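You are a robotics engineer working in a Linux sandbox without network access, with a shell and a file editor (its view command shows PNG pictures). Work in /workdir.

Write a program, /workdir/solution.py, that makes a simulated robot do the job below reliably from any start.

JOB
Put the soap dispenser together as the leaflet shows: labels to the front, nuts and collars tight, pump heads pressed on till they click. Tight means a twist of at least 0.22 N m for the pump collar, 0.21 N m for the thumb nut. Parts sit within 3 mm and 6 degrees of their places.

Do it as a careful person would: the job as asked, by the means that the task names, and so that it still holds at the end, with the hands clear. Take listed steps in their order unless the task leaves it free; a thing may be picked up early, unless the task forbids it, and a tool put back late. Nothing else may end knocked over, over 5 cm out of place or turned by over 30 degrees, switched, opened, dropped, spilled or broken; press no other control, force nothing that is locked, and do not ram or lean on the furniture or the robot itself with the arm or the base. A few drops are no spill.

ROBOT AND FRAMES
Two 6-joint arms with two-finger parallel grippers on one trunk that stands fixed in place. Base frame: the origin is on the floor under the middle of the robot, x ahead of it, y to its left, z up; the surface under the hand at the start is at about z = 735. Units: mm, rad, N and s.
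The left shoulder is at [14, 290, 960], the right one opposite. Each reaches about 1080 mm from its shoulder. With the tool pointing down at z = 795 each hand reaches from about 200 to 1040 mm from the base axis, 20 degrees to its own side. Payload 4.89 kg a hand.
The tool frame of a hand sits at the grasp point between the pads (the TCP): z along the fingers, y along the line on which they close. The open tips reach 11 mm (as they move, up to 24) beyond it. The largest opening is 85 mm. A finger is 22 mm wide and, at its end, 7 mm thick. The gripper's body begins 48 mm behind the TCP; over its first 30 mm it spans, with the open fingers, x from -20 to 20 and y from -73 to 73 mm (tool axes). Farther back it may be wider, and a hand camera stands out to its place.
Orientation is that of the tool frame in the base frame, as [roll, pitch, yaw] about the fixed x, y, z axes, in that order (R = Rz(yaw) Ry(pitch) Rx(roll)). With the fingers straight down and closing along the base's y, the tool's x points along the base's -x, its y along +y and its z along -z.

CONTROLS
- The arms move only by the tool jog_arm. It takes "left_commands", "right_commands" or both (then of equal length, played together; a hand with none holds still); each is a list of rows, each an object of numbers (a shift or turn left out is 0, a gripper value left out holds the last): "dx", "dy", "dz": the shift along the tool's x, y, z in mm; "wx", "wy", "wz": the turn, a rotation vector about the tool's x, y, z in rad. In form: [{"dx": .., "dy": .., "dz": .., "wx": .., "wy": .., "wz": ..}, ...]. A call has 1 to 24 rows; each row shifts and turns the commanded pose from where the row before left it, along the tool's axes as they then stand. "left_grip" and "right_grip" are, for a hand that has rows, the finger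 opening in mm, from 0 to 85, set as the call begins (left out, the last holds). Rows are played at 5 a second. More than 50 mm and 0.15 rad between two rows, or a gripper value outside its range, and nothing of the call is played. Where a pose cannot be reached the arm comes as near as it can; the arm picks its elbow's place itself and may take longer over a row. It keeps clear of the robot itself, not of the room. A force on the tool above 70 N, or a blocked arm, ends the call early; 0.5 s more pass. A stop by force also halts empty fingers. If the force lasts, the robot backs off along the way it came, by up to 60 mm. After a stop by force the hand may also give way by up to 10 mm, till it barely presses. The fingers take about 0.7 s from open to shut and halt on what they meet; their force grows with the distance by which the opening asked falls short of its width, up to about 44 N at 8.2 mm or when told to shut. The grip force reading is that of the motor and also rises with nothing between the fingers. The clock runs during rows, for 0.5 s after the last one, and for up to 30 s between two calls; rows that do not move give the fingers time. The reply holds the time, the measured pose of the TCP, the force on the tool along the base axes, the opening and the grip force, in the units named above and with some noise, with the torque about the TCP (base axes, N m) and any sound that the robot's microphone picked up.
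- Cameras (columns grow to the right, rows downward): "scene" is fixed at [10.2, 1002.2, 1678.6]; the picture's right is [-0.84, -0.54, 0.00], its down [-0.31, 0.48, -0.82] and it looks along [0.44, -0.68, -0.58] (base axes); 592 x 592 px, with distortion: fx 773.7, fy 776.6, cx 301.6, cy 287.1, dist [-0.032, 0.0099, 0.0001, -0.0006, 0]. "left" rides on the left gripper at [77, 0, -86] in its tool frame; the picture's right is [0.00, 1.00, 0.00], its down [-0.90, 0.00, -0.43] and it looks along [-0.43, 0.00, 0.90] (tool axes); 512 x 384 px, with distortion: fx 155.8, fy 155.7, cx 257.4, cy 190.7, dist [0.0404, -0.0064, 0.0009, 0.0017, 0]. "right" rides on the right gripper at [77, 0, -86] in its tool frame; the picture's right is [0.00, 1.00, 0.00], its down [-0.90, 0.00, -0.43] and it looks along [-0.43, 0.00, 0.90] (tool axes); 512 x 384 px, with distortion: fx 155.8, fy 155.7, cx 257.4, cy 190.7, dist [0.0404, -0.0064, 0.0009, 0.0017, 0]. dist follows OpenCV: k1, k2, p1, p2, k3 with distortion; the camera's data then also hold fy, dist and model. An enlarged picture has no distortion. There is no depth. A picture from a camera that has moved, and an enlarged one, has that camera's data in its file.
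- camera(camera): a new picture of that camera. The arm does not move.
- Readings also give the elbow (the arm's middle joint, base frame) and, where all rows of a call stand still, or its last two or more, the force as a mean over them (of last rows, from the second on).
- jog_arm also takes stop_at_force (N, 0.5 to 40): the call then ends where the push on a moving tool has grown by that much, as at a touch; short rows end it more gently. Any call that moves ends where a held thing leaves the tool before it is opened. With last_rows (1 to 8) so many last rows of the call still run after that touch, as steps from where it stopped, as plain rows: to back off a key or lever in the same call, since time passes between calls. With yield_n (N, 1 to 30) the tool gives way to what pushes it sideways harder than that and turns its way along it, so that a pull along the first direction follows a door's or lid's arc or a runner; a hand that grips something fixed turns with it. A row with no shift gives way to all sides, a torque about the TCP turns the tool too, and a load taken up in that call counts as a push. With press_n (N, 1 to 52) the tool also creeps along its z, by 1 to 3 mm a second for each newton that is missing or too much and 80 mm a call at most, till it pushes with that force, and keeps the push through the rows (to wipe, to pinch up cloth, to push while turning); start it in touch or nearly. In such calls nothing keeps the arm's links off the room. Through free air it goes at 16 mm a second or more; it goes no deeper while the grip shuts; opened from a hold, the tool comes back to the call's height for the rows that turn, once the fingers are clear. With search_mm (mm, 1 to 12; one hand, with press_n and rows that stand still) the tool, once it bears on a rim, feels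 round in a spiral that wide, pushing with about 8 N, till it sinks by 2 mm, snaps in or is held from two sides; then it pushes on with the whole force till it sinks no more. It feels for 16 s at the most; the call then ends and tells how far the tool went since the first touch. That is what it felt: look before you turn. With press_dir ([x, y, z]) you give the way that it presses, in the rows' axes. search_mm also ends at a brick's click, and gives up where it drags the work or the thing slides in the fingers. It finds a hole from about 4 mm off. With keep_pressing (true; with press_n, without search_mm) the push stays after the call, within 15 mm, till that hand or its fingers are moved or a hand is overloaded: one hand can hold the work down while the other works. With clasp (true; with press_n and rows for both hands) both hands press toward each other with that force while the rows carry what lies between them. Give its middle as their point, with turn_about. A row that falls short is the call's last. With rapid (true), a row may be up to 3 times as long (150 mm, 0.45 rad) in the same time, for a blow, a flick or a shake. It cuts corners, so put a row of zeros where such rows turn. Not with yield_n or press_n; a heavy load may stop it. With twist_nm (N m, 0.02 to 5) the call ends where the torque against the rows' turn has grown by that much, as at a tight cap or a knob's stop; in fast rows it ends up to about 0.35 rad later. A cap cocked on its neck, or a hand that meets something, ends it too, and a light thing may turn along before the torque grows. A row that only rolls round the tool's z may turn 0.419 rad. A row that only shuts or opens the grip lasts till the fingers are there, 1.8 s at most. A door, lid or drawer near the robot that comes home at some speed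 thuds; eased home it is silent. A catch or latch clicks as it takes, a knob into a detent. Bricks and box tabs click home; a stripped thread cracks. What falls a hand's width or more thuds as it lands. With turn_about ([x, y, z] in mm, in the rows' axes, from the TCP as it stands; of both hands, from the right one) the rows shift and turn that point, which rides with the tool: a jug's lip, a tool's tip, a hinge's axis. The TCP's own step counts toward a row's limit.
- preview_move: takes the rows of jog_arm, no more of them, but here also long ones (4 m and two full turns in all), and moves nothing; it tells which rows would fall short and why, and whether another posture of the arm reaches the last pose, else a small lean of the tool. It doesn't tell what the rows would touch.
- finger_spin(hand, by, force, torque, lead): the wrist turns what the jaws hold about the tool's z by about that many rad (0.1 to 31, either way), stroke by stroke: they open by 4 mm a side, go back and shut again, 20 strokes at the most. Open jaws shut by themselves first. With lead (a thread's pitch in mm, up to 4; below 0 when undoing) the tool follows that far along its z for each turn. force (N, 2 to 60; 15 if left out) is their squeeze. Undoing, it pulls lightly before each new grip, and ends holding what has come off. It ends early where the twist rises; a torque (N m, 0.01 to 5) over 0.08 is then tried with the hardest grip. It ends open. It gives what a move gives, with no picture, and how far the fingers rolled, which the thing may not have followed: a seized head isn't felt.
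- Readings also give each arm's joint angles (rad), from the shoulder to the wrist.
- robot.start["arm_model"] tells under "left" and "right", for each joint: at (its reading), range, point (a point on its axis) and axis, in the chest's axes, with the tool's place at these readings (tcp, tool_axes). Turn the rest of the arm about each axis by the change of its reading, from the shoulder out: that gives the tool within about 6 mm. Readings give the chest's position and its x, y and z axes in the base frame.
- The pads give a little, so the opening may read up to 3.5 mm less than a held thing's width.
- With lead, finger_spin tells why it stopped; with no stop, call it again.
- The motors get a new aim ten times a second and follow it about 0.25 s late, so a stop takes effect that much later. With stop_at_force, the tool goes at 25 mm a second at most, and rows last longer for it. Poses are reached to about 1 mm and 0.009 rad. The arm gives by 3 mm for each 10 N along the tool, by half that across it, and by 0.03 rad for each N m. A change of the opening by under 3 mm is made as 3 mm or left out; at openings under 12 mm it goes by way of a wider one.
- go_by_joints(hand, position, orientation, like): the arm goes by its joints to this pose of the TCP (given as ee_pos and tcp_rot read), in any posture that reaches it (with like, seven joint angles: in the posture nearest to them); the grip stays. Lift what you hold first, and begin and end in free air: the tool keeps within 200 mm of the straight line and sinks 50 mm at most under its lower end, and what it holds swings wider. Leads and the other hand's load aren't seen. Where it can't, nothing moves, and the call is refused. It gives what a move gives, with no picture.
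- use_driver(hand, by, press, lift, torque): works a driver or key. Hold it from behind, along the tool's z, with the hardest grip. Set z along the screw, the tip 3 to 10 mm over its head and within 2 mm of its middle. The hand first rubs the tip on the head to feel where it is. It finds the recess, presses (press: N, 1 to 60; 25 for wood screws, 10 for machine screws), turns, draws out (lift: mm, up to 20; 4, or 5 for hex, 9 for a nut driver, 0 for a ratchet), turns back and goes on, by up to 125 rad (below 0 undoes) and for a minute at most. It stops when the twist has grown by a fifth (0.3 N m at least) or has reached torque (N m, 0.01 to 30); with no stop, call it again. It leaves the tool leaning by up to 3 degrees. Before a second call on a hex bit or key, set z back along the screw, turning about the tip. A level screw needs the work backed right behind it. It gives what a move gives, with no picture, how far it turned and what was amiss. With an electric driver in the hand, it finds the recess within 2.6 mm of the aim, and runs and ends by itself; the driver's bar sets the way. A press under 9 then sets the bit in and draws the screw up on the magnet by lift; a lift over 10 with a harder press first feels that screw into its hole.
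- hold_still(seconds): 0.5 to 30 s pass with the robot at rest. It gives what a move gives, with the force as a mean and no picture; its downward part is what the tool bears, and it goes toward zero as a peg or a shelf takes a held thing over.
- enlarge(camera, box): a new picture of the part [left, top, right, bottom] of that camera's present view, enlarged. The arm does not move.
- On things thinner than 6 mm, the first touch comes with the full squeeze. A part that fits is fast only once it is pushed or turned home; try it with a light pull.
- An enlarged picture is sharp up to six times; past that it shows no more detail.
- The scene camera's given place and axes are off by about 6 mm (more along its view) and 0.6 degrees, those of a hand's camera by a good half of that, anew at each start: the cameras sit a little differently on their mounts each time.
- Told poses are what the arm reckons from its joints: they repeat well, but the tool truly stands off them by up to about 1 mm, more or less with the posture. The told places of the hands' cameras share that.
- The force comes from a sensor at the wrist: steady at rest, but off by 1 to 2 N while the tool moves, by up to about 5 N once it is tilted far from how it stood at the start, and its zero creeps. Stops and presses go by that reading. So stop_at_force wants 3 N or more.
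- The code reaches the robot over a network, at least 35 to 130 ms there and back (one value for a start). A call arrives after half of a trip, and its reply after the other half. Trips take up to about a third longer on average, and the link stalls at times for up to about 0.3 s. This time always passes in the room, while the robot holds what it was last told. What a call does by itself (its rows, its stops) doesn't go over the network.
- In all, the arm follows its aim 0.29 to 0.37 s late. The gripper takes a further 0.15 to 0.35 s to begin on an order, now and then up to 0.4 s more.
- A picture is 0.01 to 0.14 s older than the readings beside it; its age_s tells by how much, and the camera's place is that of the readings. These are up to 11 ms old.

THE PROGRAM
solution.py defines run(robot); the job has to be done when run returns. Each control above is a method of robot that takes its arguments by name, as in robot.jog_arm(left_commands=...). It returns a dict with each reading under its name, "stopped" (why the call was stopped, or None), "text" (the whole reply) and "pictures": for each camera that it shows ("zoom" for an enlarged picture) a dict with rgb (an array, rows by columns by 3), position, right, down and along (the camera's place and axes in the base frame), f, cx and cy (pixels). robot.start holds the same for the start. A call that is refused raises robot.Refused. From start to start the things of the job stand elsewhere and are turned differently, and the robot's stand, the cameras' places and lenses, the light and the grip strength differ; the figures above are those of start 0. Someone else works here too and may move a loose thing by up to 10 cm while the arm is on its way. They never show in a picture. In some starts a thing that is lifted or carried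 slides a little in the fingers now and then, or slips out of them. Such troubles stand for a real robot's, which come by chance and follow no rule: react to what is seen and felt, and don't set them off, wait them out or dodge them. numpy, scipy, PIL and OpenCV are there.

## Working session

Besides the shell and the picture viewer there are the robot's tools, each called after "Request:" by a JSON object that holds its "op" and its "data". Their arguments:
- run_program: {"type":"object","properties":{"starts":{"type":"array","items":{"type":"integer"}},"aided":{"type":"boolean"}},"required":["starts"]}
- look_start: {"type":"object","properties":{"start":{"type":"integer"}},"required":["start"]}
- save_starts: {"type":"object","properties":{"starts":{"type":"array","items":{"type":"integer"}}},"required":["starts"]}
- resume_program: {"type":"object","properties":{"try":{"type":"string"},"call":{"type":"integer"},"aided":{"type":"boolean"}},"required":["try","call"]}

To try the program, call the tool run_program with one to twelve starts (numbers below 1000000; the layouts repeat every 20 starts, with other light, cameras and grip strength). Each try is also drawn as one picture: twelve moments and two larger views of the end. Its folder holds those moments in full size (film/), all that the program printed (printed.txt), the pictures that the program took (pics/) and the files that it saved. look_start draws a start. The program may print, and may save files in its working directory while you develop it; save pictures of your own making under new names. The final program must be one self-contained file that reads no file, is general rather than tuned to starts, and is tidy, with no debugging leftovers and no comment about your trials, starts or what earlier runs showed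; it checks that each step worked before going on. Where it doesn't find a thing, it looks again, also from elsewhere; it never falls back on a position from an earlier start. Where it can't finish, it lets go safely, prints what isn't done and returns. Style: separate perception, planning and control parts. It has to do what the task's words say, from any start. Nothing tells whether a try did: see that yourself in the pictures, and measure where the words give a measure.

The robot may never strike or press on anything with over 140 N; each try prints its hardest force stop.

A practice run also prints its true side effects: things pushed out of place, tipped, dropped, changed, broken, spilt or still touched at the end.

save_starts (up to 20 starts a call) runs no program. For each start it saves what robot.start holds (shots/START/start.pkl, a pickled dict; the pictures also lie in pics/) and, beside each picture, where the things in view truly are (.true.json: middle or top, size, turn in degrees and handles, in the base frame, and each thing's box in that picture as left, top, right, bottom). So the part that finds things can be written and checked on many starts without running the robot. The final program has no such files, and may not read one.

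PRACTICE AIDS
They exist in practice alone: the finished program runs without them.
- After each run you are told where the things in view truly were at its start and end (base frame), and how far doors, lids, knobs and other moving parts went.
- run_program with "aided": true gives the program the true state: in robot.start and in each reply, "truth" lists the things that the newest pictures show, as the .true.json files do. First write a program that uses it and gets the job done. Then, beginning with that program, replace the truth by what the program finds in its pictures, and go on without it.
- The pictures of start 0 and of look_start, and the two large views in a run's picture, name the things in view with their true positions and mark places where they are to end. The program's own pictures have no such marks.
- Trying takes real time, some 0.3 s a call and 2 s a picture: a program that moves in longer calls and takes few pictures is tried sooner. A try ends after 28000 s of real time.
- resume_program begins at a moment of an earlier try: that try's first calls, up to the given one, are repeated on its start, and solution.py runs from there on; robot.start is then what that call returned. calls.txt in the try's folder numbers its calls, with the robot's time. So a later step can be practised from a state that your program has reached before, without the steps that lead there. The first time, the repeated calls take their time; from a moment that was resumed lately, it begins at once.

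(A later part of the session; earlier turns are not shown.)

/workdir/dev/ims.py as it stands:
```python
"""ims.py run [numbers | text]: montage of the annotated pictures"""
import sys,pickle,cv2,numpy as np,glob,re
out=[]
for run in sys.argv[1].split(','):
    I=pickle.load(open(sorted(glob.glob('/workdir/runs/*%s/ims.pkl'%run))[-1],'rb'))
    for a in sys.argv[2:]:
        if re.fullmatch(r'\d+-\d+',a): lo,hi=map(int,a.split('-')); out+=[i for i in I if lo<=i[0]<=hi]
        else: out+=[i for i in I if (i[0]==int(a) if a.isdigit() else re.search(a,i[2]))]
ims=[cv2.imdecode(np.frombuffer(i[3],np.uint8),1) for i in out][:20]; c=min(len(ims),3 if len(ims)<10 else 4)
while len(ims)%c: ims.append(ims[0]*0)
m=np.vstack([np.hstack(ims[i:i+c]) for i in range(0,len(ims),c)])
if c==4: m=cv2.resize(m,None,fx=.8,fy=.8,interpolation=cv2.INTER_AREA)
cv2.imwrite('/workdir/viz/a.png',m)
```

```bash
cd /workdir && sed -n 664,700p runs/018_start118/printed.txt | cut -c1-220; echo; sed -n 700,800p runs/018_start121/printed.txt | cut -c1-220
```

```text
    #601 t1066 r n2  p[730.4, -2.3, 966.0] F[-2.4, -2.0, 23.8] Mz0.03 w0.0 g35  
    #602 t1067 r n2  p[730.8, -2.4, 962.3] F[-2.9, -2.6, 22.5] Mz0.04 w0.0 g35  ['heard: snap']
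    #603 t1069 r n5  p[730.5, -2.5, 975.9] F[-0.1, -0.6, 0.0] Mz-0.01 w0.0 g32  
    #604 t1071 r n2 {'grip': 50.0} p[730.5, -2.5, 1017.7] F[-0.3, -0.7, -0.2] Mz0.01 w50.4 g0  
  near stand [136, 137] score 0.58 (729.8 -80.3 747.0 yaw -91.4 tilt 0.0) moved [0.19 0.5  0.  ] 0.0 TRUE d[-0.78 -0.8  -0.02] yaw -92.0 tilt 0
  near pump head [138] score 0.69 (731.0 -1.7 916.0 yaw -91.1 tilt 0.0) moved [ 0.4  -0.12 -0.  ] 0.0 TRUE d[ 0.29 -0.56 -0.52] yaw -91.0 tilt 1
PICK #606 pump head right w26 tilt 0 real 2251
    #607 t1078 r n15 {'grip': 38.0} p[669.6, -455.0, 827.3] F[-0.6, -0.7, 0.8] Mz0.01 w38.4 g0  
  near pump head [139] score 0.83 (668.7 -454.1 747.0 yaw -91.7 tilt 0.0) moved [-1.09  0.07 -0.  ] 0.2 TRUE d[ 20.61 126.63  -0.5 ] yaw 67.0 tilt 0
    #609 t1079 r n2  p[667.9, -454.6, 816.9] F[-0.2, -0.6, 0.9] Mz0.01 w38.4 g0  
    #610 t1080 r n1  p[668.8, -454.0, 817.1] F[-0.5, -0.6, 0.4] Mz0.01 w38.4 g0  
    #611 t1082 r n9 {'force': 8} p[669.4, -454.5, 777.8] F[-0.1, -0.5, 0.6] Mz0.02 w38.4 g0  
    #612 t1085 r n1 {'grip': 16.0} p[669.4, -454.5, 778.0] F[0.0, -0.5, 0.7] Mz0.02 w26.0 g44  
    #613 t1086 r n2  p[668.8, -454.4, 804.7] F[0.0, -0.6, -0.2] Mz-0.01 w26.0 g45  
MOUNT #613 ('pump head', (0, 0, 169)) (728.7 -79.2 916.0 yaw -91.4 tilt 0.0) real 2271
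    #614 t1090 r n18  p[729.9, -79.8, 1008.8] F[-0.4, -0.9, 0.2] Mz0.00 w26.0 g44  
  inhand pump head 140 score 0.80 was 0.75 [-0.79  0.05  1.38] [-0.01 -1.25 -0.03] TRUE d[  2.09  77.55 -62.27] yaw -91.0 tilt 1
  near stand [141, 142] score 0.59 (729.9 -80.6 747.0 yaw -91.4 tilt 0.0) moved [ 0.15 -0.33  0.  ] 0.0 TRUE d[-0.92 -0.47 -0.02] yaw -92.0 tilt 0
  near dip pump [143] score 0.23 (728.6 -79.0 773.5 yaw -76.4 tilt 0.0) moved [-0.25  0.52  0.  ] 0.0 TRUE d[ 0.45 -1.99  0.48] yaw -78.0 tilt 0
    #618 t1094 r n1  p[729.9, -80.1, 1008.8] F[-0.8, -0.9, 0.5] Mz0.00 w26.0 g44  
    #619 t1095 r n4  p[729.8, -80.2, 962.1] F[-0.4, -0.8, 0.6] Mz0.02 w26.0 g45  
    #620 t1096 r n1  p[729.2, -79.6, 962.1] F[-0.5, -0.8, 0.7] Mz0.02 w26.0 g44  
    #621 t1098 r n6 {'force': 15} p[729.7, -79.8, 953.7] F[-2.0, -2.3, 13.1] Mz0.02 w26.0 g44  
    #622 t1099 r n1  p[729.6, -79.8, 953.8] F[-0.3, -0.8, 1.4] Mz0.01 w26.0 g44  
    #623 t1100 r n1 {'grip': 38.0} p[729.6, -79.8, 953.7] F[-0.2, -0.7, 0.9] Mz0.02 w38.0 g0  ['heard: thud']
    #624 t1102 r n3  p[729.3, -80.0, 1003.9] F[-0.4, -0.8, -0.5] Mz0.00 w38.0 g0  
  near pump head [144] score 0.05 (726.7 -77.1 922.7 yaw -106.5 tilt 0.0) moved [-2.1   2.47 -0.  ] 15.1 TRUE d[ 4.   70.73 -7.2 ] yaw -91.0 tilt 1
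Trying again: the pump head isn't where it should be.
SEARCH #625 pump head real 2318
    #626 t1106 r n10 {'grip': 85.0} p[703.0, -98.0, 987.0] F[-0.4, -1.1, 0.8] Mz0.01 w85.2 g0  
    #628 t1110 r n17 {'grip': 85.0} p[704.1, -62.0, 987.1] F[-0.2, -0.9, 0.2] Mz0.02 w85.2 g0  
  near pump head  score 0.32 (729.6 -1.6 921.0 yaw -91.6 tilt 0.0) moved [-1.34  0.37 -0.  ] 0.2 TRUE d[ 1.77 -0.83 -5.52] yaw -91.0 tilt 1
  near pump head  score 0.01 (728.9 -75.3 921.0 yaw -90.5 tilt 0.0) moved [0.1  4.24 0.  ] 0.9 TRUE d[ 2.42 73.16 -5.52] yaw -91.0 tilt 1
  near pump head  score -0.02 (725.3 -152.2 921.0 yaw -87.7 tilt 0.0) moved [-1.84  5.09 -0.  ] 3.7 TRUE d[  6.05 150.87  -5.52] yaw -91.0 tilt 1
  adopt pump head False [0.32, 0.01, -0.02] (729.6 -1.6 921.0 yaw -91.6 tilt 0.0) [145, 146]
  adopt pump head True [0.77, 0.44, 0.42, 0.4] (600.5 -4.4 747.0 yaw -119.4 tilt 0.0) [147, 148]
PICK #629 pump head right w26 tilt 0 real 2354

    #642 t1138 l n14  p[330.3, 345.3, 1079.9] F[0.3, -1.0, -0.2] Mz0.01 w46.3 g0  
    #643 t1143 r n17 {'grip': 38.0} p[754.2, -205.2, 826.0] F[0.1, 1.0, 0.8] Mz0.02 w38.4 g0  
  near pump head [132] score 0.75 (754.7 -206.6 747.0 yaw -90.0 tilt 0.0) moved [-0.67 -0.5  -0.  ] 0.4 TRUE d[-0.4  -0.33 -0.5 ] yaw -90.0 tilt 0
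    #645 t1144 r n2  p[753.6, -205.8, 816.4] F[0.3, 0.4, 0.8] Mz0.00 w38.4 g0  
    #646 t1145 r n1  p[755.0, -206.0, 816.2] F[0.3, 1.0, 0.7] Mz0.01 w38.4 g0  
    #647 t1148 r n9 {'force': 8} p[755.1, -206.0, 776.9] F[0.5, 0.6, 0.9] Mz0.01 w38.4 g0  
    #648 t1150 r n1 {'grip': 16.0} p[755.1, -206.0, 777.0] F[0.3, 0.7, 1.0] Mz0.00 w25.7 g51  
    #649 t1151 r n2  p[754.9, -206.2, 804.3] F[0.0, 0.7, -0.4] Mz0.00 w25.7 g50  
MOUNT #649 ('pump head', (-78, 0, 169)) (745.7 -49.7 916.0 yaw 91.6 tilt 0.0) real 2272
    #650 t1157 r n24  p[746.6, -82.1, 1006.9] F[0.1, 0.8, 0.1] Mz0.01 w25.7 g50  
    #651 t1158 r n6  p[744.4, -48.2, 1007.5] F[0.4, 0.6, 0.3] Mz-0.01 w25.7 g50  
  inhand pump head 133 score 0.64 was 0.41 [-1.65 -0.15  1.41] [-0.03  2.96  1.17] TRUE d[ 0.28 -0.2   0.  ] yaw 92.0 tilt 0
  near stand [134, 135] score 0.64 (744.3 29.0 747.0 yaw 91.7 tilt 0.0) moved [-0.03  0.61 -0.  ] 0.1 TRUE d[ 0.74 -0.12 -0.01] yaw 92.0 tilt 0
  near dip pump [136] score 0.57 (746.7 -49.6 773.5 yaw -73.3 tilt 0.0) moved [ 0.78 -0.5   0.  ] 0.0 TRUE d[ 0.34 -0.45  0.49] yaw -77.0 tilt 0
    #655 t1162 r n1  p[749.0, -50.8, 1010.3] F[0.4, 0.7, 0.5] Mz0.01 w25.7 g50  
  inhand pump head 137 score 0.60 was 0.58 [-0.35 -0.04  0.13] [-0.    1.02  0.48] TRUE d[ 0.99 -0.4   1.16] yaw 93.0 tilt 3
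  near stand [138, 139] score 0.64 (744.7 28.9 747.0 yaw 91.6 tilt 0.0) moved [ 0.42 -0.03 -0.  ] 0.0 TRUE d[ 0.33 -0.09 -0.01] yaw 92.0 tilt 0
  near dip pump [140] score 0.49 (747.0 -49.6 773.5 yaw -73.3 tilt 0.0) moved [-0.05  0.02  0.  ] 0.0 TRUE d[ 0.01 -0.44  0.49] yaw -77.0 tilt 0
    #659 t1166 r n1  p[749.7, -51.6, 1010.0] F[0.4, 0.8, 0.1] Mz0.01 w25.7 g50  
    #660 t1167 r n4  p[748.9, -51.2, 962.9] F[0.5, 0.6, 0.6] Mz0.01 w25.7 g50  
    #661 t1168 r n1  p[748.9, -51.2, 963.0] F[0.3, 0.7, 0.3] Mz0.01 w25.7 g50  
    #662 t1171 r n6 {'force': 15} p[749.9, -50.4, 955.6] F[0.2, 0.8, 1.1] Mz0.01 w25.7 g50 STOP the force on the tool changed by as much as was as 
    #663 t1172 r n1  p[749.9, -50.4, 955.8] F[0.3, 1.0, 0.6] Mz0.01 w25.7 g50  
    #664 t1173 r n1 {'grip': 38.0} p[749.9, -50.4, 955.8] F[0.4, 1.1, 0.4] Mz0.01 w37.9 g0  ['heard: thud']
    #665 t1174 r n3  p[752.5, -52.4, 1005.1] F[0.2, 1.1, -0.3] Mz0.02 w37.9 g0  
  near pump head [141] score 0.07 (750.3 -49.4 923.6 yaw 92.1 tilt 0.0) moved [ 3.36  0.16 -0.  ] 0.5 TRUE d[  49.33  -24.19 -177.12] yaw 11.0 tilt 180
Trying again: the pump head isn't where it should be.
SEARCH #666 pump head real 2335
    #667 t1179 r n14 {'grip': 85.0} p[751.9, -66.6, 987.0] F[0.4, 0.8, 0.8] Mz-0.01 w85.2 g0  
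    #669 t1183 r n17 {'grip': 85.0} p[751.7, -31.5, 986.4] F[0.3, 0.5, 0.3] Mz0.00 w85.2 g0  
  near pump head  score 0.06 (744.3 -50.3 921.0 yaw 86.0 tilt 0.0) moved [-2.71 -0.72  0.  ] 5.7 TRUE d[  55.43  -21.65 -174.51] yaw 11.0 tilt 180
  near pump head  score 0.02 (738.1 29.2 921.0 yaw 93.3 tilt 0.0) moved [-6.09  0.27 -0.  ] 1.6 TRUE d[  61.59 -103.14 -174.51] yaw 11.0 tilt 180
  near pump head  score 0.00 (741.4 106.6 921.0 yaw 91.6 tilt 0.0) moved [0. 0. 0.] 0.0 TRUE d[  58.27 -180.04 -174.51] yaw 11.0 tilt 180
  adopt pump head False [0.06, 0.02, 0.0] (744.3 -50.3 921.0 yaw 86.0 tilt 0.0) [142, 143]
  adopt pump head True [0.64, 0.5, 0.46, 0.45] (818.0 -87.9 770.0 yaw 10.9 tilt 180.0) [144, 145]
PICK #670 pump head right w26 tilt 0 real 2374
    #671 t1213 r n11 {'grip': 38.0} p[755.2, -280.7, 826.6] F[0.3, 1.2, 0.8] Mz0.02 w38.4 g0  
  near pump head [146] score 0.77 (754.7 -281.7 747.0 yaw -90.1 tilt 0.0) moved [-0.73 -0.46 -0.  ] 0.1 TRUE d[ 0.67 -0.25 -0.5 ] yaw -90.0 tilt 0
    #673 t1214 r n2  p[754.6, -281.1, 816.4] F[0.0, 1.0, 0.6] Mz0.02 w38.4 g0  
    #674 t1215 r n1  p[755.1, -281.9, 817.1] F[0.2, 0.9, 0.3] Mz0.02 w38.4 g0  
    #675 t1218 r n8 {'force': 8} p[754.7, -281.7, 777.0] F[0.1, 0.8, 0.8] Mz0.01 w38.4 g0  
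    #676 t1220 r n1 {'grip': 16.0} p[754.6, -281.7, 777.1] F[-0.1, 0.7, 0.8] Mz0.02 w25.7 g50  
    #677 t1221 r n2  p[754.6, -281.7, 803.7] F[0.3, 1.0, -0.1] Mz0.00 w25.7 g51  
MOUNT #677 ('pump head', (0, 0, 169)) (744.2 29.0 916.0 yaw 91.6 tilt 0.0) real 2408
    #678 t1226 r n24  p[746.8, -38.9, 1008.6] F[0.5, 0.8, 0.3] Mz0.01 w25.7 g50  
    #679 t1228 r n6  p[744.7, 28.8, 1008.7] F[0.4, 0.5, 0.3] Mz-0.01 w25.7 g50  
  inhand pump head 147 score 0.79 was 0.34 [-0.99 -0.41  0.65] [-0.07  0.07 -0.14] TRUE d[ 0.07  0.65 -0.09] yaw 92.0 tilt 0
  near stand [148, 149] score 0.58 (744.3 28.8 747.0 yaw 91.6 tilt 0.0) moved [-0.38 -0.18  0.  ] 0.0 TRUE d[ 0.71  0.09 -0.01] yaw 92.0 tilt 0
  near dip pump [150] score 0.55 (744.4 28.3 773.5 yaw -58.5 tilt 0.0) moved [ 0.56 -0.49  0.  ] 0.0 TRUE d[-0.38 -0.3   0.49] yaw -81.0 tilt 0
    #683 t1232 r n1  p[745.2, 28.2, 1008.7] F[0.3, 0.6, 0.1] Mz0.00 w25.7 g50  
    #684 t1234 r n4  p[744.9, 27.9, 961.5] F[0.3, 0.5, 0.8] Mz0.01 w25.7 g50  
    #685 t1234 r n1  p[744.4, 28.9, 961.6] F[0.1, 0.6, 0.8] Mz0.02 w25.7 g50  
    #686 t1236 r n6 {'force': 15} p[744.7, 28.8, 951.5] F[0.7, -1.2, 10.5] Mz0.04 w25.7 g50  
    #687 t1237 r n1  p[744.0, 28.3, 951.6] F[0.7, 0.8, 0.8] Mz0.00 w25.7 g50  
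    #688 t1238 r n1 {'grip': 38.0} p[744.0, 28.3, 951.6] F[0.3, 0.9, 0.6] Mz0.01 w37.9 g0  
    #689 t1240 r n3  p[744.2, 28.4, 1001.5] F[0.4, 1.0, -0.1] Mz0.02 w37.9 g0  
  near pump head [151] score 0.85 (744.8 28.4 921.4 yaw 91.7 tilt 0.0) moved [ 0.37  0.1  -0.  ] 0.1 TRUE d[-0.07 -0.87 -0.9 ] yaw 92.0 tilt 1
PRESS #690 pump head real 2452
    #691 t1242 r n1 {'grip': 50.0} p[745.1, 28.4, 1019.2] F[0.4, 0.8, 0.1] Mz-0.02 w49.9 g0  
  near stand [152, 153] score 0.60 (744.4 28.9 747.0 yaw 91.6 tilt 0.0) moved [ 0.13  0.09 -0.  ] 0.0 TRUE d[ 0.58  0.   -0.01] yaw 92.0 tilt 0
  near pump head [154] score 0.86 (744.9 28.3 921.4 yaw 91.8 tilt 0.0) moved [ 0.03 -0.21 -0.  ] 0.1 TRUE d[-0.23 -0.77 -0.9 ] yaw 92.0 tilt 1
    #694 t1246 r n1 {'grip': 0.0} p[745.1, 28.4, 1019.2] F[0.5, 0.9, -0.1] Mz-0.03 w0.0 g41  
    #695 t1247 r n4  p[745.0, 28.6, 979.1] F[0.0, 0.8, 0.7] Mz0.00 w0.0 g41  
    #696 t1248 r n1  p[745.0, 28.6, 979.2] F[0.1, 1.0, 0.8] Mz0.00 w0.0 g41  
    #697 t1251 r n10 {'force': 10} p[745.4, 28.4, 968.2] F[0.0, 1.0, 1.8] Mz0.02 w0.0 g41 STOP the force on the tool changed by as much as was as 
    #698 t1252 r n2  p[745.4, 28.4, 968.1] F[0.0, 0.8, 5.9] Mz0.02 w0.0 g41  
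    #699 t1253 r n2  p[745.5, 28.5, 968.0] F[-0.6, 0.5, 11.2] Mz0.02 w0.0 g41  
    #700 t1254 r n2  p[745.0, 28.7, 967.2] F[-0.3, 0.7, 14.7] Mz0.03 w0.0 g41  
    #701 t1255 r n2  p[745.8, 28.4, 964.8] F[-0.7, 0.3, 15.7] Mz0.03 w0.0 g41  
    #702 t1256 r n2  p[745.4, 28.7, 963.1] F[-1.4, -0.1, 18.3] Mz0.04 w0.0 g40  ['heard: snap']
    #703 t1258 r n4  p[745.4, 28.5, 976.7] F[0.2, 0.8, 0.1] Mz0.01 w0.0 g41  
    #704 t1259 r n2 {'grip': 50.0} p[745.2, 28.6, 1019.2] F[0.1, 0.8, -0.2] Mz0.00 w49.7 g0  
  near stand [155, 156] score 0.60 (744.4 29.2 747.0 yaw 91.6 tilt 0.0) moved [-0.01  0.36  0.  ] 0.0 TRUE d[ 0.59 -0.36 -0.01] yaw 92.0 tilt 0
  near pump head [157] score 0.89 (744.9 28.7 916.0 yaw 91.8 tilt 0.0) moved [ 0.04  0.07 -0.  ] 0.0 TRUE d[-0.25 -0.21 -0.51] yaw 92.0 tilt 0
PICK #706 pump head right w26 tilt 0 real 2509
    #707 t1267 r n20 {'grip': 38.0} p[763.9, -336.1, 826.4] F[0.2, 1.2, 0.7] Mz0.00 w38.4 g0  
  near pump head [158] score 0.77 (764.2 -338.2 747.0 yaw -23.3 tilt 0.0) moved [ 0.01 -1.12 -0.  ] 0.4 TRUE d[ 56.88 279.28  -0.5 ] yaw 11.0 tilt 180
    #709 t1268 r n2  p[764.1, -337.7, 816.4] F[0.2, 1.0, 0.7] Mz0.02 w38.4 g0  
    #710 t1269 r n1  p[764.1, -337.7, 816.3] F[0.2, 1.1, 0.5] Mz0.02 w38.4 g0  
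    #711 t1272 r n9 {'force': 8} p[764.2, -337.9, 777.5] F[0.3, 0.8, 1.1] Mz0.02 w38.4 g0  
    #712 t1273 r n1 {'grip': 16.0} p[764.1, -337.9, 777.6] F[0.3, 0.9, 1.0] Mz0.02 w25.7 g43  
    #713 t1274 r n2  p[764.4, -337.9, 803.9] F[0.3, 0.9, -0.1] Mz0.00 w25.7 g43  
MOUNT #713 ('pump head', (78, 0, 169)) (741.2 106.9 916.0 yaw 91.6 tilt 0.0) real 2525
    #714 t1278 r n22  p[750.7, -63.3, 1008.7] F[0.0, 0.6, 0.1] Mz0.00 w15.6 g0 STOP the held thing left the tool; the commanded pose i ['heard: thud']
Trying again: the pump head slipped out of the fingers.
SEARCH #714 pump head real 2531
    #715 t1282 r n9 {'grip': 85.0} p[751.7, -90.8, 987.6] F[0.1, 1.2, 1.2] Mz0.01 w85.2 g0  
    #717 t1286 r n17 {'grip': 85.0} p[751.7, -55.3, 986.9] F[0.3, 0.8, 0.5] Mz-0.01 w85.2 g0  
  near pump head  score 0.08 (744.7 -46.8 921.0 yaw 91.9 tilt 0.0) moved [-1.95  2.5  -0.  ] 0.3 TRUE d[-0.05 75.27 -5.51] yaw 92.0 tilt 0
  near pump head  score 0.55 (741.8 27.7 921.0 yaw 92.2 tilt 0.0) moved [-2.7  -1.04  0.  ] 0.6 TRUE d[ 2.89  0.68 -5.51] yaw 92.0 tilt 0
  near pump head  score 0.00 (741.2 106.9 921.0 yaw 91.6 tilt 0.0) moved [0. 0. 0.] 0.0 TRUE d[  3.5  -78.3   -5.51] yaw 92.0 tilt 0
  adopt pump head False [0.08, 0.55, 0.0] (744.7 -46.8 921.0 yaw 91.9 tilt 0.0) [159, 160]
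  adopt pump head True [0.69, 0.44, 0.32, 0.31] (771.0 -226.3 754.9 yaw 75.2 tilt 69.0) [161, 162]
Trying again: there is no room to take the pump head.
SEARCH #718 pump head real 2571
    #719 t1320 r n17 {'grip': 85.0} p[804.4, -90.5, 987.0] F[0.0, 1.2, 0.5] Mz0.00 w85.2 g0  
    #721 t1324 r n17 {'grip': 85.0} p[804.7, -54.3, 987.2] F[0.3, 0.7, 0.3] Mz0.02 w85.2 g0  
  near pump head  score 0.01 (748.3 -47.6 921.0 yaw 86.4 tilt 0.0) moved [1.66 1.65 0.  ] 5.2 TRUE d[-3.65 77.59 -5.51] yaw 92.0 tilt 0
  near pump head  score 0.68 (745.0 28.3 921.0 yaw 90.2 tilt 0.0) moved [ 0.56 -0.42 -0.  ] 1.4 TRUE d[-0.38  0.59 -5.51] yaw 92.0 tilt 0
  near pump head  score 0.00 (741.2 106.9 921.0 yaw 91.6 tilt 0.0) moved [0. 0. 0.] 0.0 TRUE d[  3.5  -78.3   -5.51] yaw 92.0 tilt 0
  adopt pump head False [0.01, 0.68, 0.0] (748.3 -47.6 921.0 yaw 86.4 tilt 0.0) [163, 164]
```

```bash
cd /workdir && python3 dev/ims.py 018_start118 140-144 && cp viz/a.png viz/b.png && python3 dev/ims.py 018_start121 132-140
```

```text
(no output)
```

View /workdir/viz/b.png

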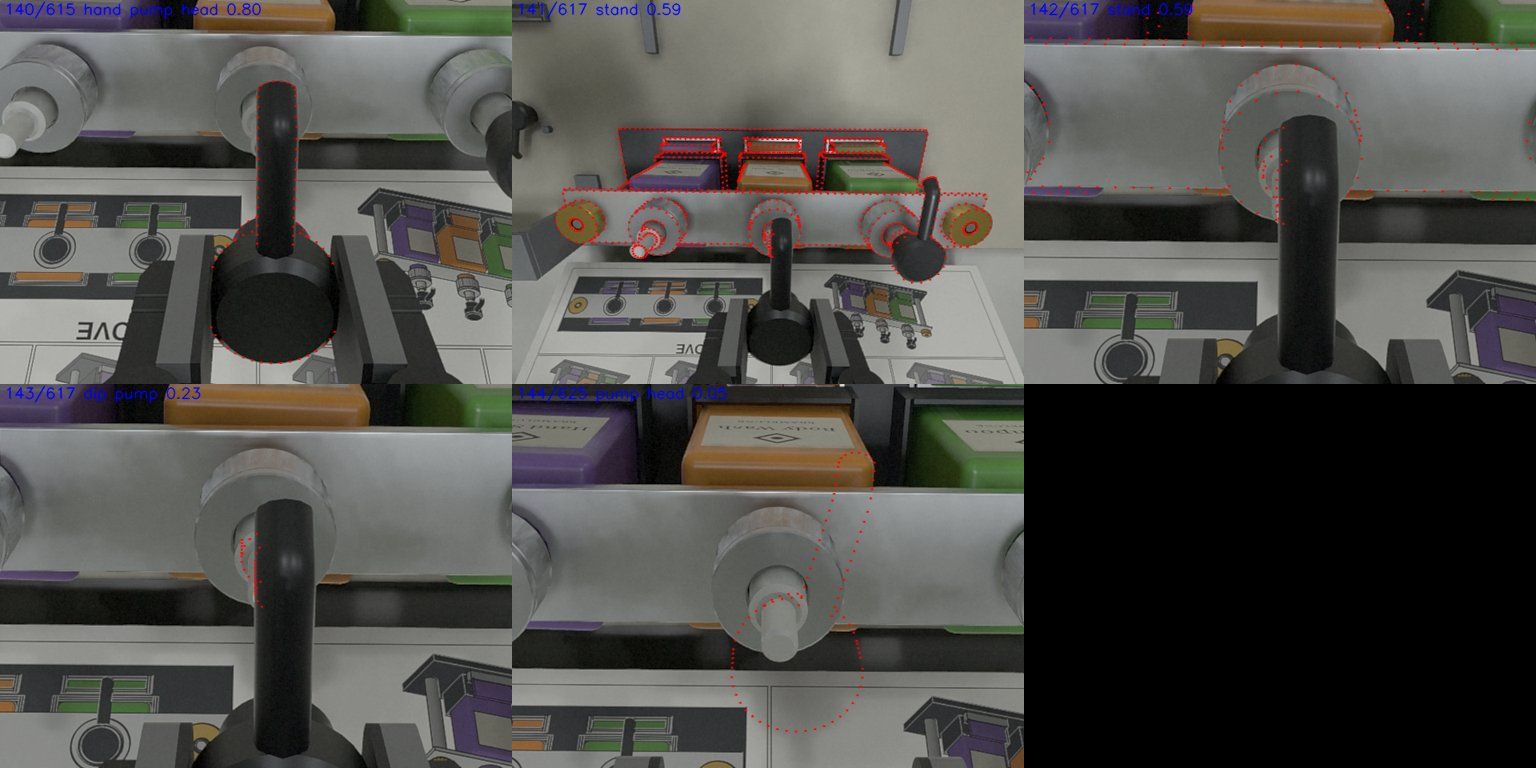

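View /workdir/viz/a.png

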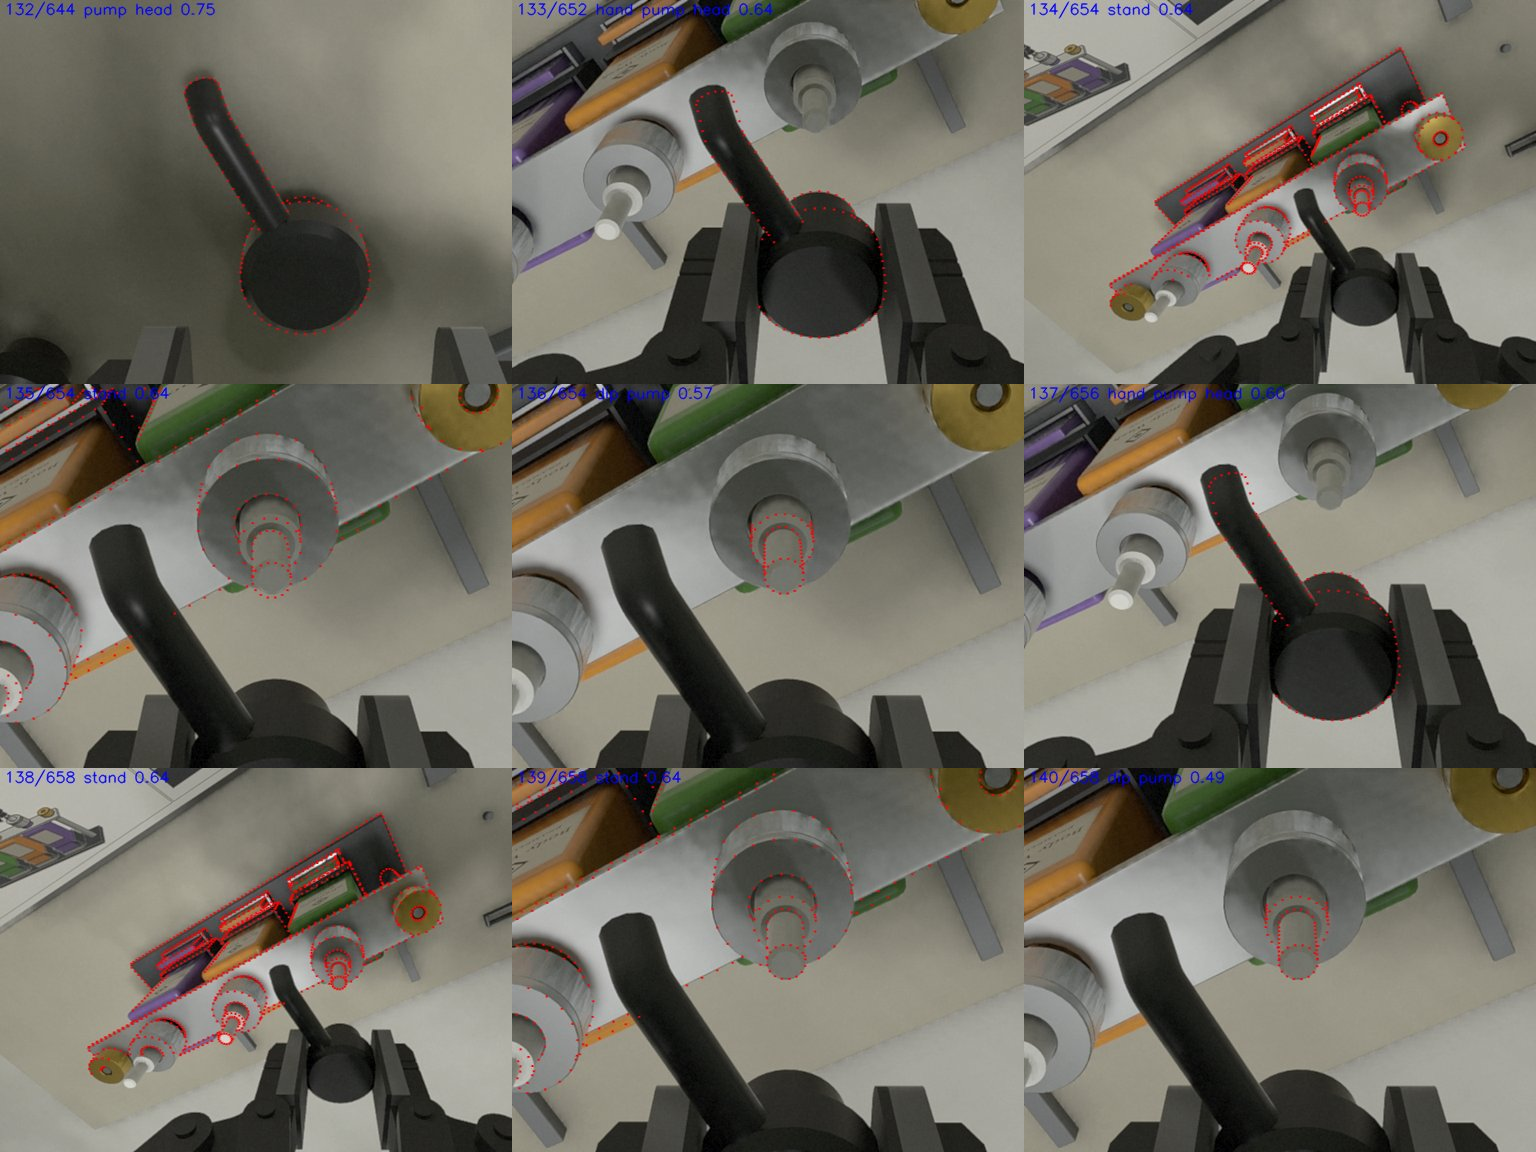

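```bash
cd /workdir && grep -vE "^    #" runs/018_start125/printed.txt | cut -c1-200 | grep -vE "near (name|dip)" | head -40; echo; grep -nE "bottle" runs/018_start119/printed.txt | cut -c1-200 | head -24
```

```text
  calib [ 0.87 -0.46 -1.1 ] [-0.4   0.05 -0.05] (551.3 -15.5 757.0 yaw 90.3 tilt 0.0) [0.89, 0.86, 0.88, 0.88, 0.97, 0.94]
  calib [-0.68 -3.76 -2.65] [0.24 0.07 0.45] (550.9 -14.9 757.0 yaw -89.7 tilt 0.0) [0.83, 0.84, 0.86, 0.9, 0.91, 0.88]
  near bench [1, 2] score 0.55 (551.9 -15.7 747.0 yaw -89.8 tilt 0.0) moved [ 0.59 -0.22 -0.  ] 0.0 
  adopt stand True [0.57, 0.43, 0.35, 0.23] (697.0 -14.7 747.0 yaw -89.7 tilt 0.0) 
  adopt dip pump True [0.65, 0.61, 0.65] (733.4 -389.2 751.0 yaw -89.8 tilt 0.0) 
  adopt dip pump True [0.65, 0.61, 0.65] (732.8 -238.9 751.0 yaw -89.8 tilt 0.0) 
  adopt dip pump True [0.65, 0.61, 0.65] (733.4 -314.0 751.0 yaw -89.8 tilt 0.0) 
  adopt green bottle True [0.64, 0.25, 0.24, 0.13] (700.3 279.3 747.0 yaw -13.6 tilt 0.0) 
  adopt orange bottle True [0.68, 0.32, 0.31, 0.14] (740.2 355.8 747.0 yaw 2.1 tilt 0.0) 
  adopt purple bottle False [0.45, 0.1, 0.08, 0.07] (725.8 198.3 747.0 yaw 1.0 tilt 0.0) [3, 4, 5]
  adopt pump head True [0.9, 0.9, 0.81, 0.54] (648.3 -314.7 747.0 yaw -89.9 tilt 0.0) 
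  adopt pump head True [0.9, 0.81, 0.54, 0.45] (648.3 -389.6 747.0 yaw -89.8 tilt 0.0) 
  adopt pump head True [0.81, 0.45, 0.44, 0.44] (647.9 -239.6 747.0 yaw -89.6 tilt 0.0) 
  adopt green name tag True [0.0, 0.0, 0.71] (552.9 -389.8 747.0 yaw -87.2 tilt 0.0) 
  adopt orange name tag True [0.76, 0.0, 0.0] (552.3 -240.9 747.0 yaw -90.4 tilt 0.0) 
  adopt purple name tag True [0.0, 0.82, 0.0] (553.0 -314.8 747.0 yaw -88.4 tilt 0.0) 
  adopt pump collar True [0.78, 0.66, 0.65, 0.63] (649.7 380.6 747.0 yaw -0.0 tilt 0.0) 
  adopt pump collar True [0.66, 0.65, 0.63, 0.47] (634.9 283.3 747.0 yaw -0.0 tilt 0.0) 
  adopt pump collar True [0.65, 0.63, 0.47, 0.44] (552.6 327.4 747.0 yaw -0.0 tilt 0.0) 
  adopt thumb nut True [0.82, 0.37, 0.3, 0.29] (563.1 235.9 747.0 yaw -0.0 tilt 0.0) 
  adopt thumb nut False [0.37, 0.3, 0.29, 0.28] (652.9 182.7 747.0 yaw 0.0 tilt 0.0) [6, 7, 8]
SEARCH #42 purple bottle real 237
  adopt purple bottle True [0.55, 0.26, 0.25, 0.24] (725.6 198.4 747.0 yaw -1.0 tilt 0.0) 
SEARCH #59 thumb nut real 279
  adopt thumb nut False [0.37, 0.36, 0.34, 0.34] (181.7 361.6 749.0 yaw 1.5 tilt 90.0) [9, 10]
  adopt thumb nut False [0.41, 0.33, 0.33, 0.28] (764.5 282.4 761.0 yaw 42.7 tilt 90.0) [11, 12]
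  adopt thumb nut False [0.43, 0.35, 0.34, 0.23] (203.0 117.1 749.0 yaw -0.9 tilt 90.0) [13, 14]
  adopt thumb nut False [0.52, 0.52, 0.51, 0.51] (713.0 319.7 761.0 yaw -115.2 tilt 90.0) [15, 16]
  adopt thumb nut False [0.45, 0.41, 0.4, 0.26] (202.7 -93.2 749.0 yaw 6.7 tilt 90.0) [17, 18]
  adopt thumb nut False [0.42, 0.33, 0.32, 0.09] (788.9 203.2 749.0 yaw 163.1 tilt 90.0) [19, 20]
  adopt thumb nut False [0.41, 0.33, 0.24, 0.22] (202.8 -178.2 749.0 yaw 0.3 tilt 90.0) [21, 22]
  adopt thumb nut False [0.34, 0.3, 0.29, 0.27] (755.2 -399.2 761.0 yaw -149.1 tilt 90.0) [23, 24]
  adopt thumb nut False [0.36, 0.34, 0.32, 0.32] (555.2 -434.0 749.0 yaw -91.1 tilt 90.0) [25, 26]
  adopt thumb nut False [0.35, 0.33, 0.33, 0.32] (616.5 -432.5 749.0 yaw 88.2 tilt 90.0) [27, 28]
Giving up: the thumb nut is nowhere to be seen.
real 648
........................................................................................................................................................................................................

41:  adopt green bottle True [0.64, 0.12, 0.1, 0.08] (844.8 366.3 747.0 yaw -1.7 tilt 0.0) 
42:  adopt orange bottle True [0.8, 0.22, 0.21, 0.21] (855.9 456.7 747.0 yaw -1.7 tilt 0.0) 
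43:  adopt purple bottle False [0.48, 0.07, 0.01, 0.01] (810.8 288.3 747.0 yaw -3.1 tilt 0.0) [3, 4, 5]
64:SEARCH #42 purple bottle real 240
70:  adopt purple bottle False [0.0, -0.0, -0.01, -0.01] (778.2 358.5 747.0 yaw 24.4 tilt 0.0) [6, 7]
73:  adopt purple bottle False [0.06, 0.06, 0.01, 0.01] (708.6 301.8 747.0 yaw 12.0 tilt 0.0) [8, 9]
76:  adopt purple bottle True [0.6, 0.21, 0.2, 0.19] (810.8 288.0 747.0 yaw -4.0 tilt 0.0) 
176:  near bottle [31] score 0.66 (843.9 366.1 747.0 yaw -2.8 tilt 0.0) moved [-0.89 -0.2   0.  ] 1.1 TRUE d[ 0.07 -0.14 -0.5 ] yaw 178.0 tilt 0
179:  near bottle [32] score 0.76 (844.1 367.2 747.0 yaw -2.6 tilt 0.0) moved [ 0.12  1.03 -0.  ] 0.2 TRUE d[-0.06 -1.16 -0.5 ] yaw 178.0 tilt 0
181:  near bottle [33] score 0.82 (843.9 365.9 747.0 yaw -1.4 tilt 0.0) moved [-0.17 -1.21 -0.  ] 1.2 TRUE d[ 0.11  0.05 -0.5 ] yaw 178.0 tilt 0
182:PICK #162 green bottle left w24 tilt 0 real 461
185:  near bottle [34] score 0.86 (843.8 366.9 747.0 yaw 88.4 tilt 0.0) moved [-0.1   0.97 -0.  ] 0.2 TRUE d[ 0.21 -0.91 -0.5 ] yaw 178.0 tilt 0
191:MOUNT #170 ('bottle', (-78, 0, 12)) (773.5 154.4 759.0 yaw -92.9 tilt 0.0) real 475
194:  inhand bottle 35 score 0.66 was 0.66 [ 0.36 -0.02 -0.75] [ 0.13 -0.62  0.01] TRUE d[-0.62 -0.19  0.3 ] yaw -3.0 tilt 0
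203:  near bottle [38] score 0.74 (772.4 154.1 759.0 yaw -93.4 tilt 0.0) moved [-0.77 -0.67  0.  ] 0.4 TRUE d[-0.43 -0.05 -0.5 ] yaw -3.0 tilt 0
206:  near bottle [39] score 0.88 (854.4 456.7 747.0 yaw -3.1 tilt 0.0) moved [-1.48 -0.03 -0.  ] 1.3 TRUE d[ 0.61 -0.65 -0.5 ] yaw 176.0 tilt 0
208:  near bottle [40] score 0.75 (854.6 455.8 747.0 yaw -4.6 tilt 0.0) moved [ 0.23 -0.9   0.  ] 1.6 TRUE d[ 0.38  0.25 -0.5 ] yaw 176.0 tilt 0
209:PICK #188 orange bottle left w24 tilt 0 real 514
211:  near bottle [41] score 0.91 (854.3 456.4 747.0 yaw 176.5 tilt 0.0) moved [-0.36  0.68  0.  ] 1.2 TRUE d[ 0.73 -0.43 -0.5 ] yaw 176.0 tilt 0
217:MOUNT #195 ('bottle', (0, 0, 12)) (769.1 76.8 759.0 yaw -93.0 tilt 0.0) real 526
219:  inhand bottle 42 score 0.72 was 0.66 [ 0.55  0.43 -1.15] [-0.1  -0.26  0.31] TRUE d[-0.3  -0.15 -0.01] yaw -93.0 tilt 0
228:  near bottle [45] score 0.72 (768.7 76.2 759.0 yaw -92.9 tilt 0.0) moved [-0.68 -1.1   0.  ] 0.0 TRUE d[-0.7  -0.23 -0.5 ] yaw -93.0 tilt 0
230:  near bottle [46] score 0.66 (810.1 288.6 747.0 yaw -3.6 tilt 0.0) moved [-0.67  0.65  0.  ] 0.4 TRUE d[-0.14 -0.64 -0.5 ] yaw -93.0 tilt 0
231:PICK #209 purple bottle left w24 tilt 0 real 552
```

View /workdir/runs/018_start125/film.png

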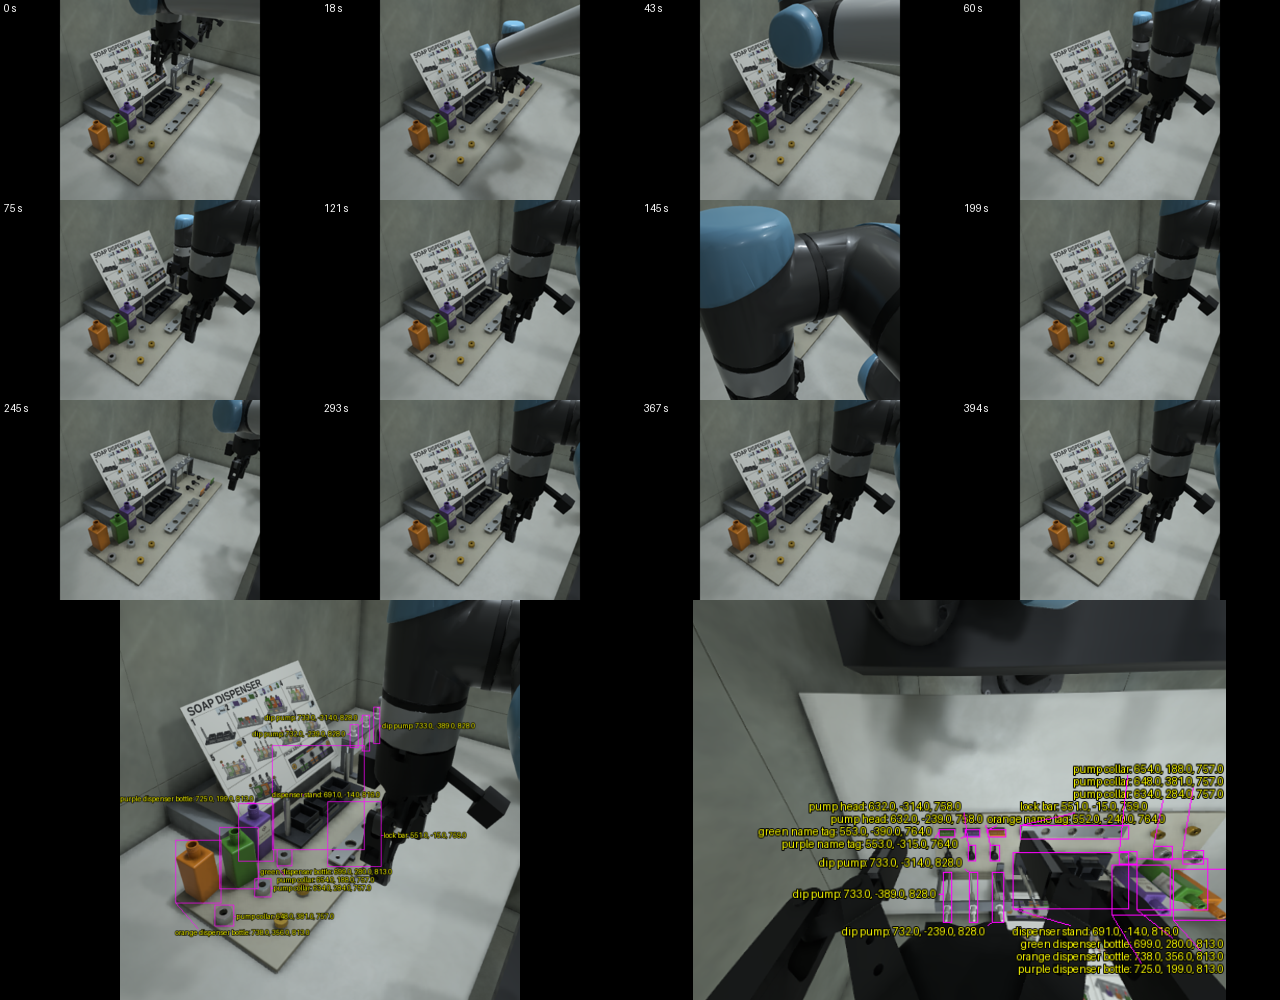

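```bash
cd /workdir && python3 dev/ims.py 018_start119 3-5 31-34 39 40
```

```text
(no output)
```

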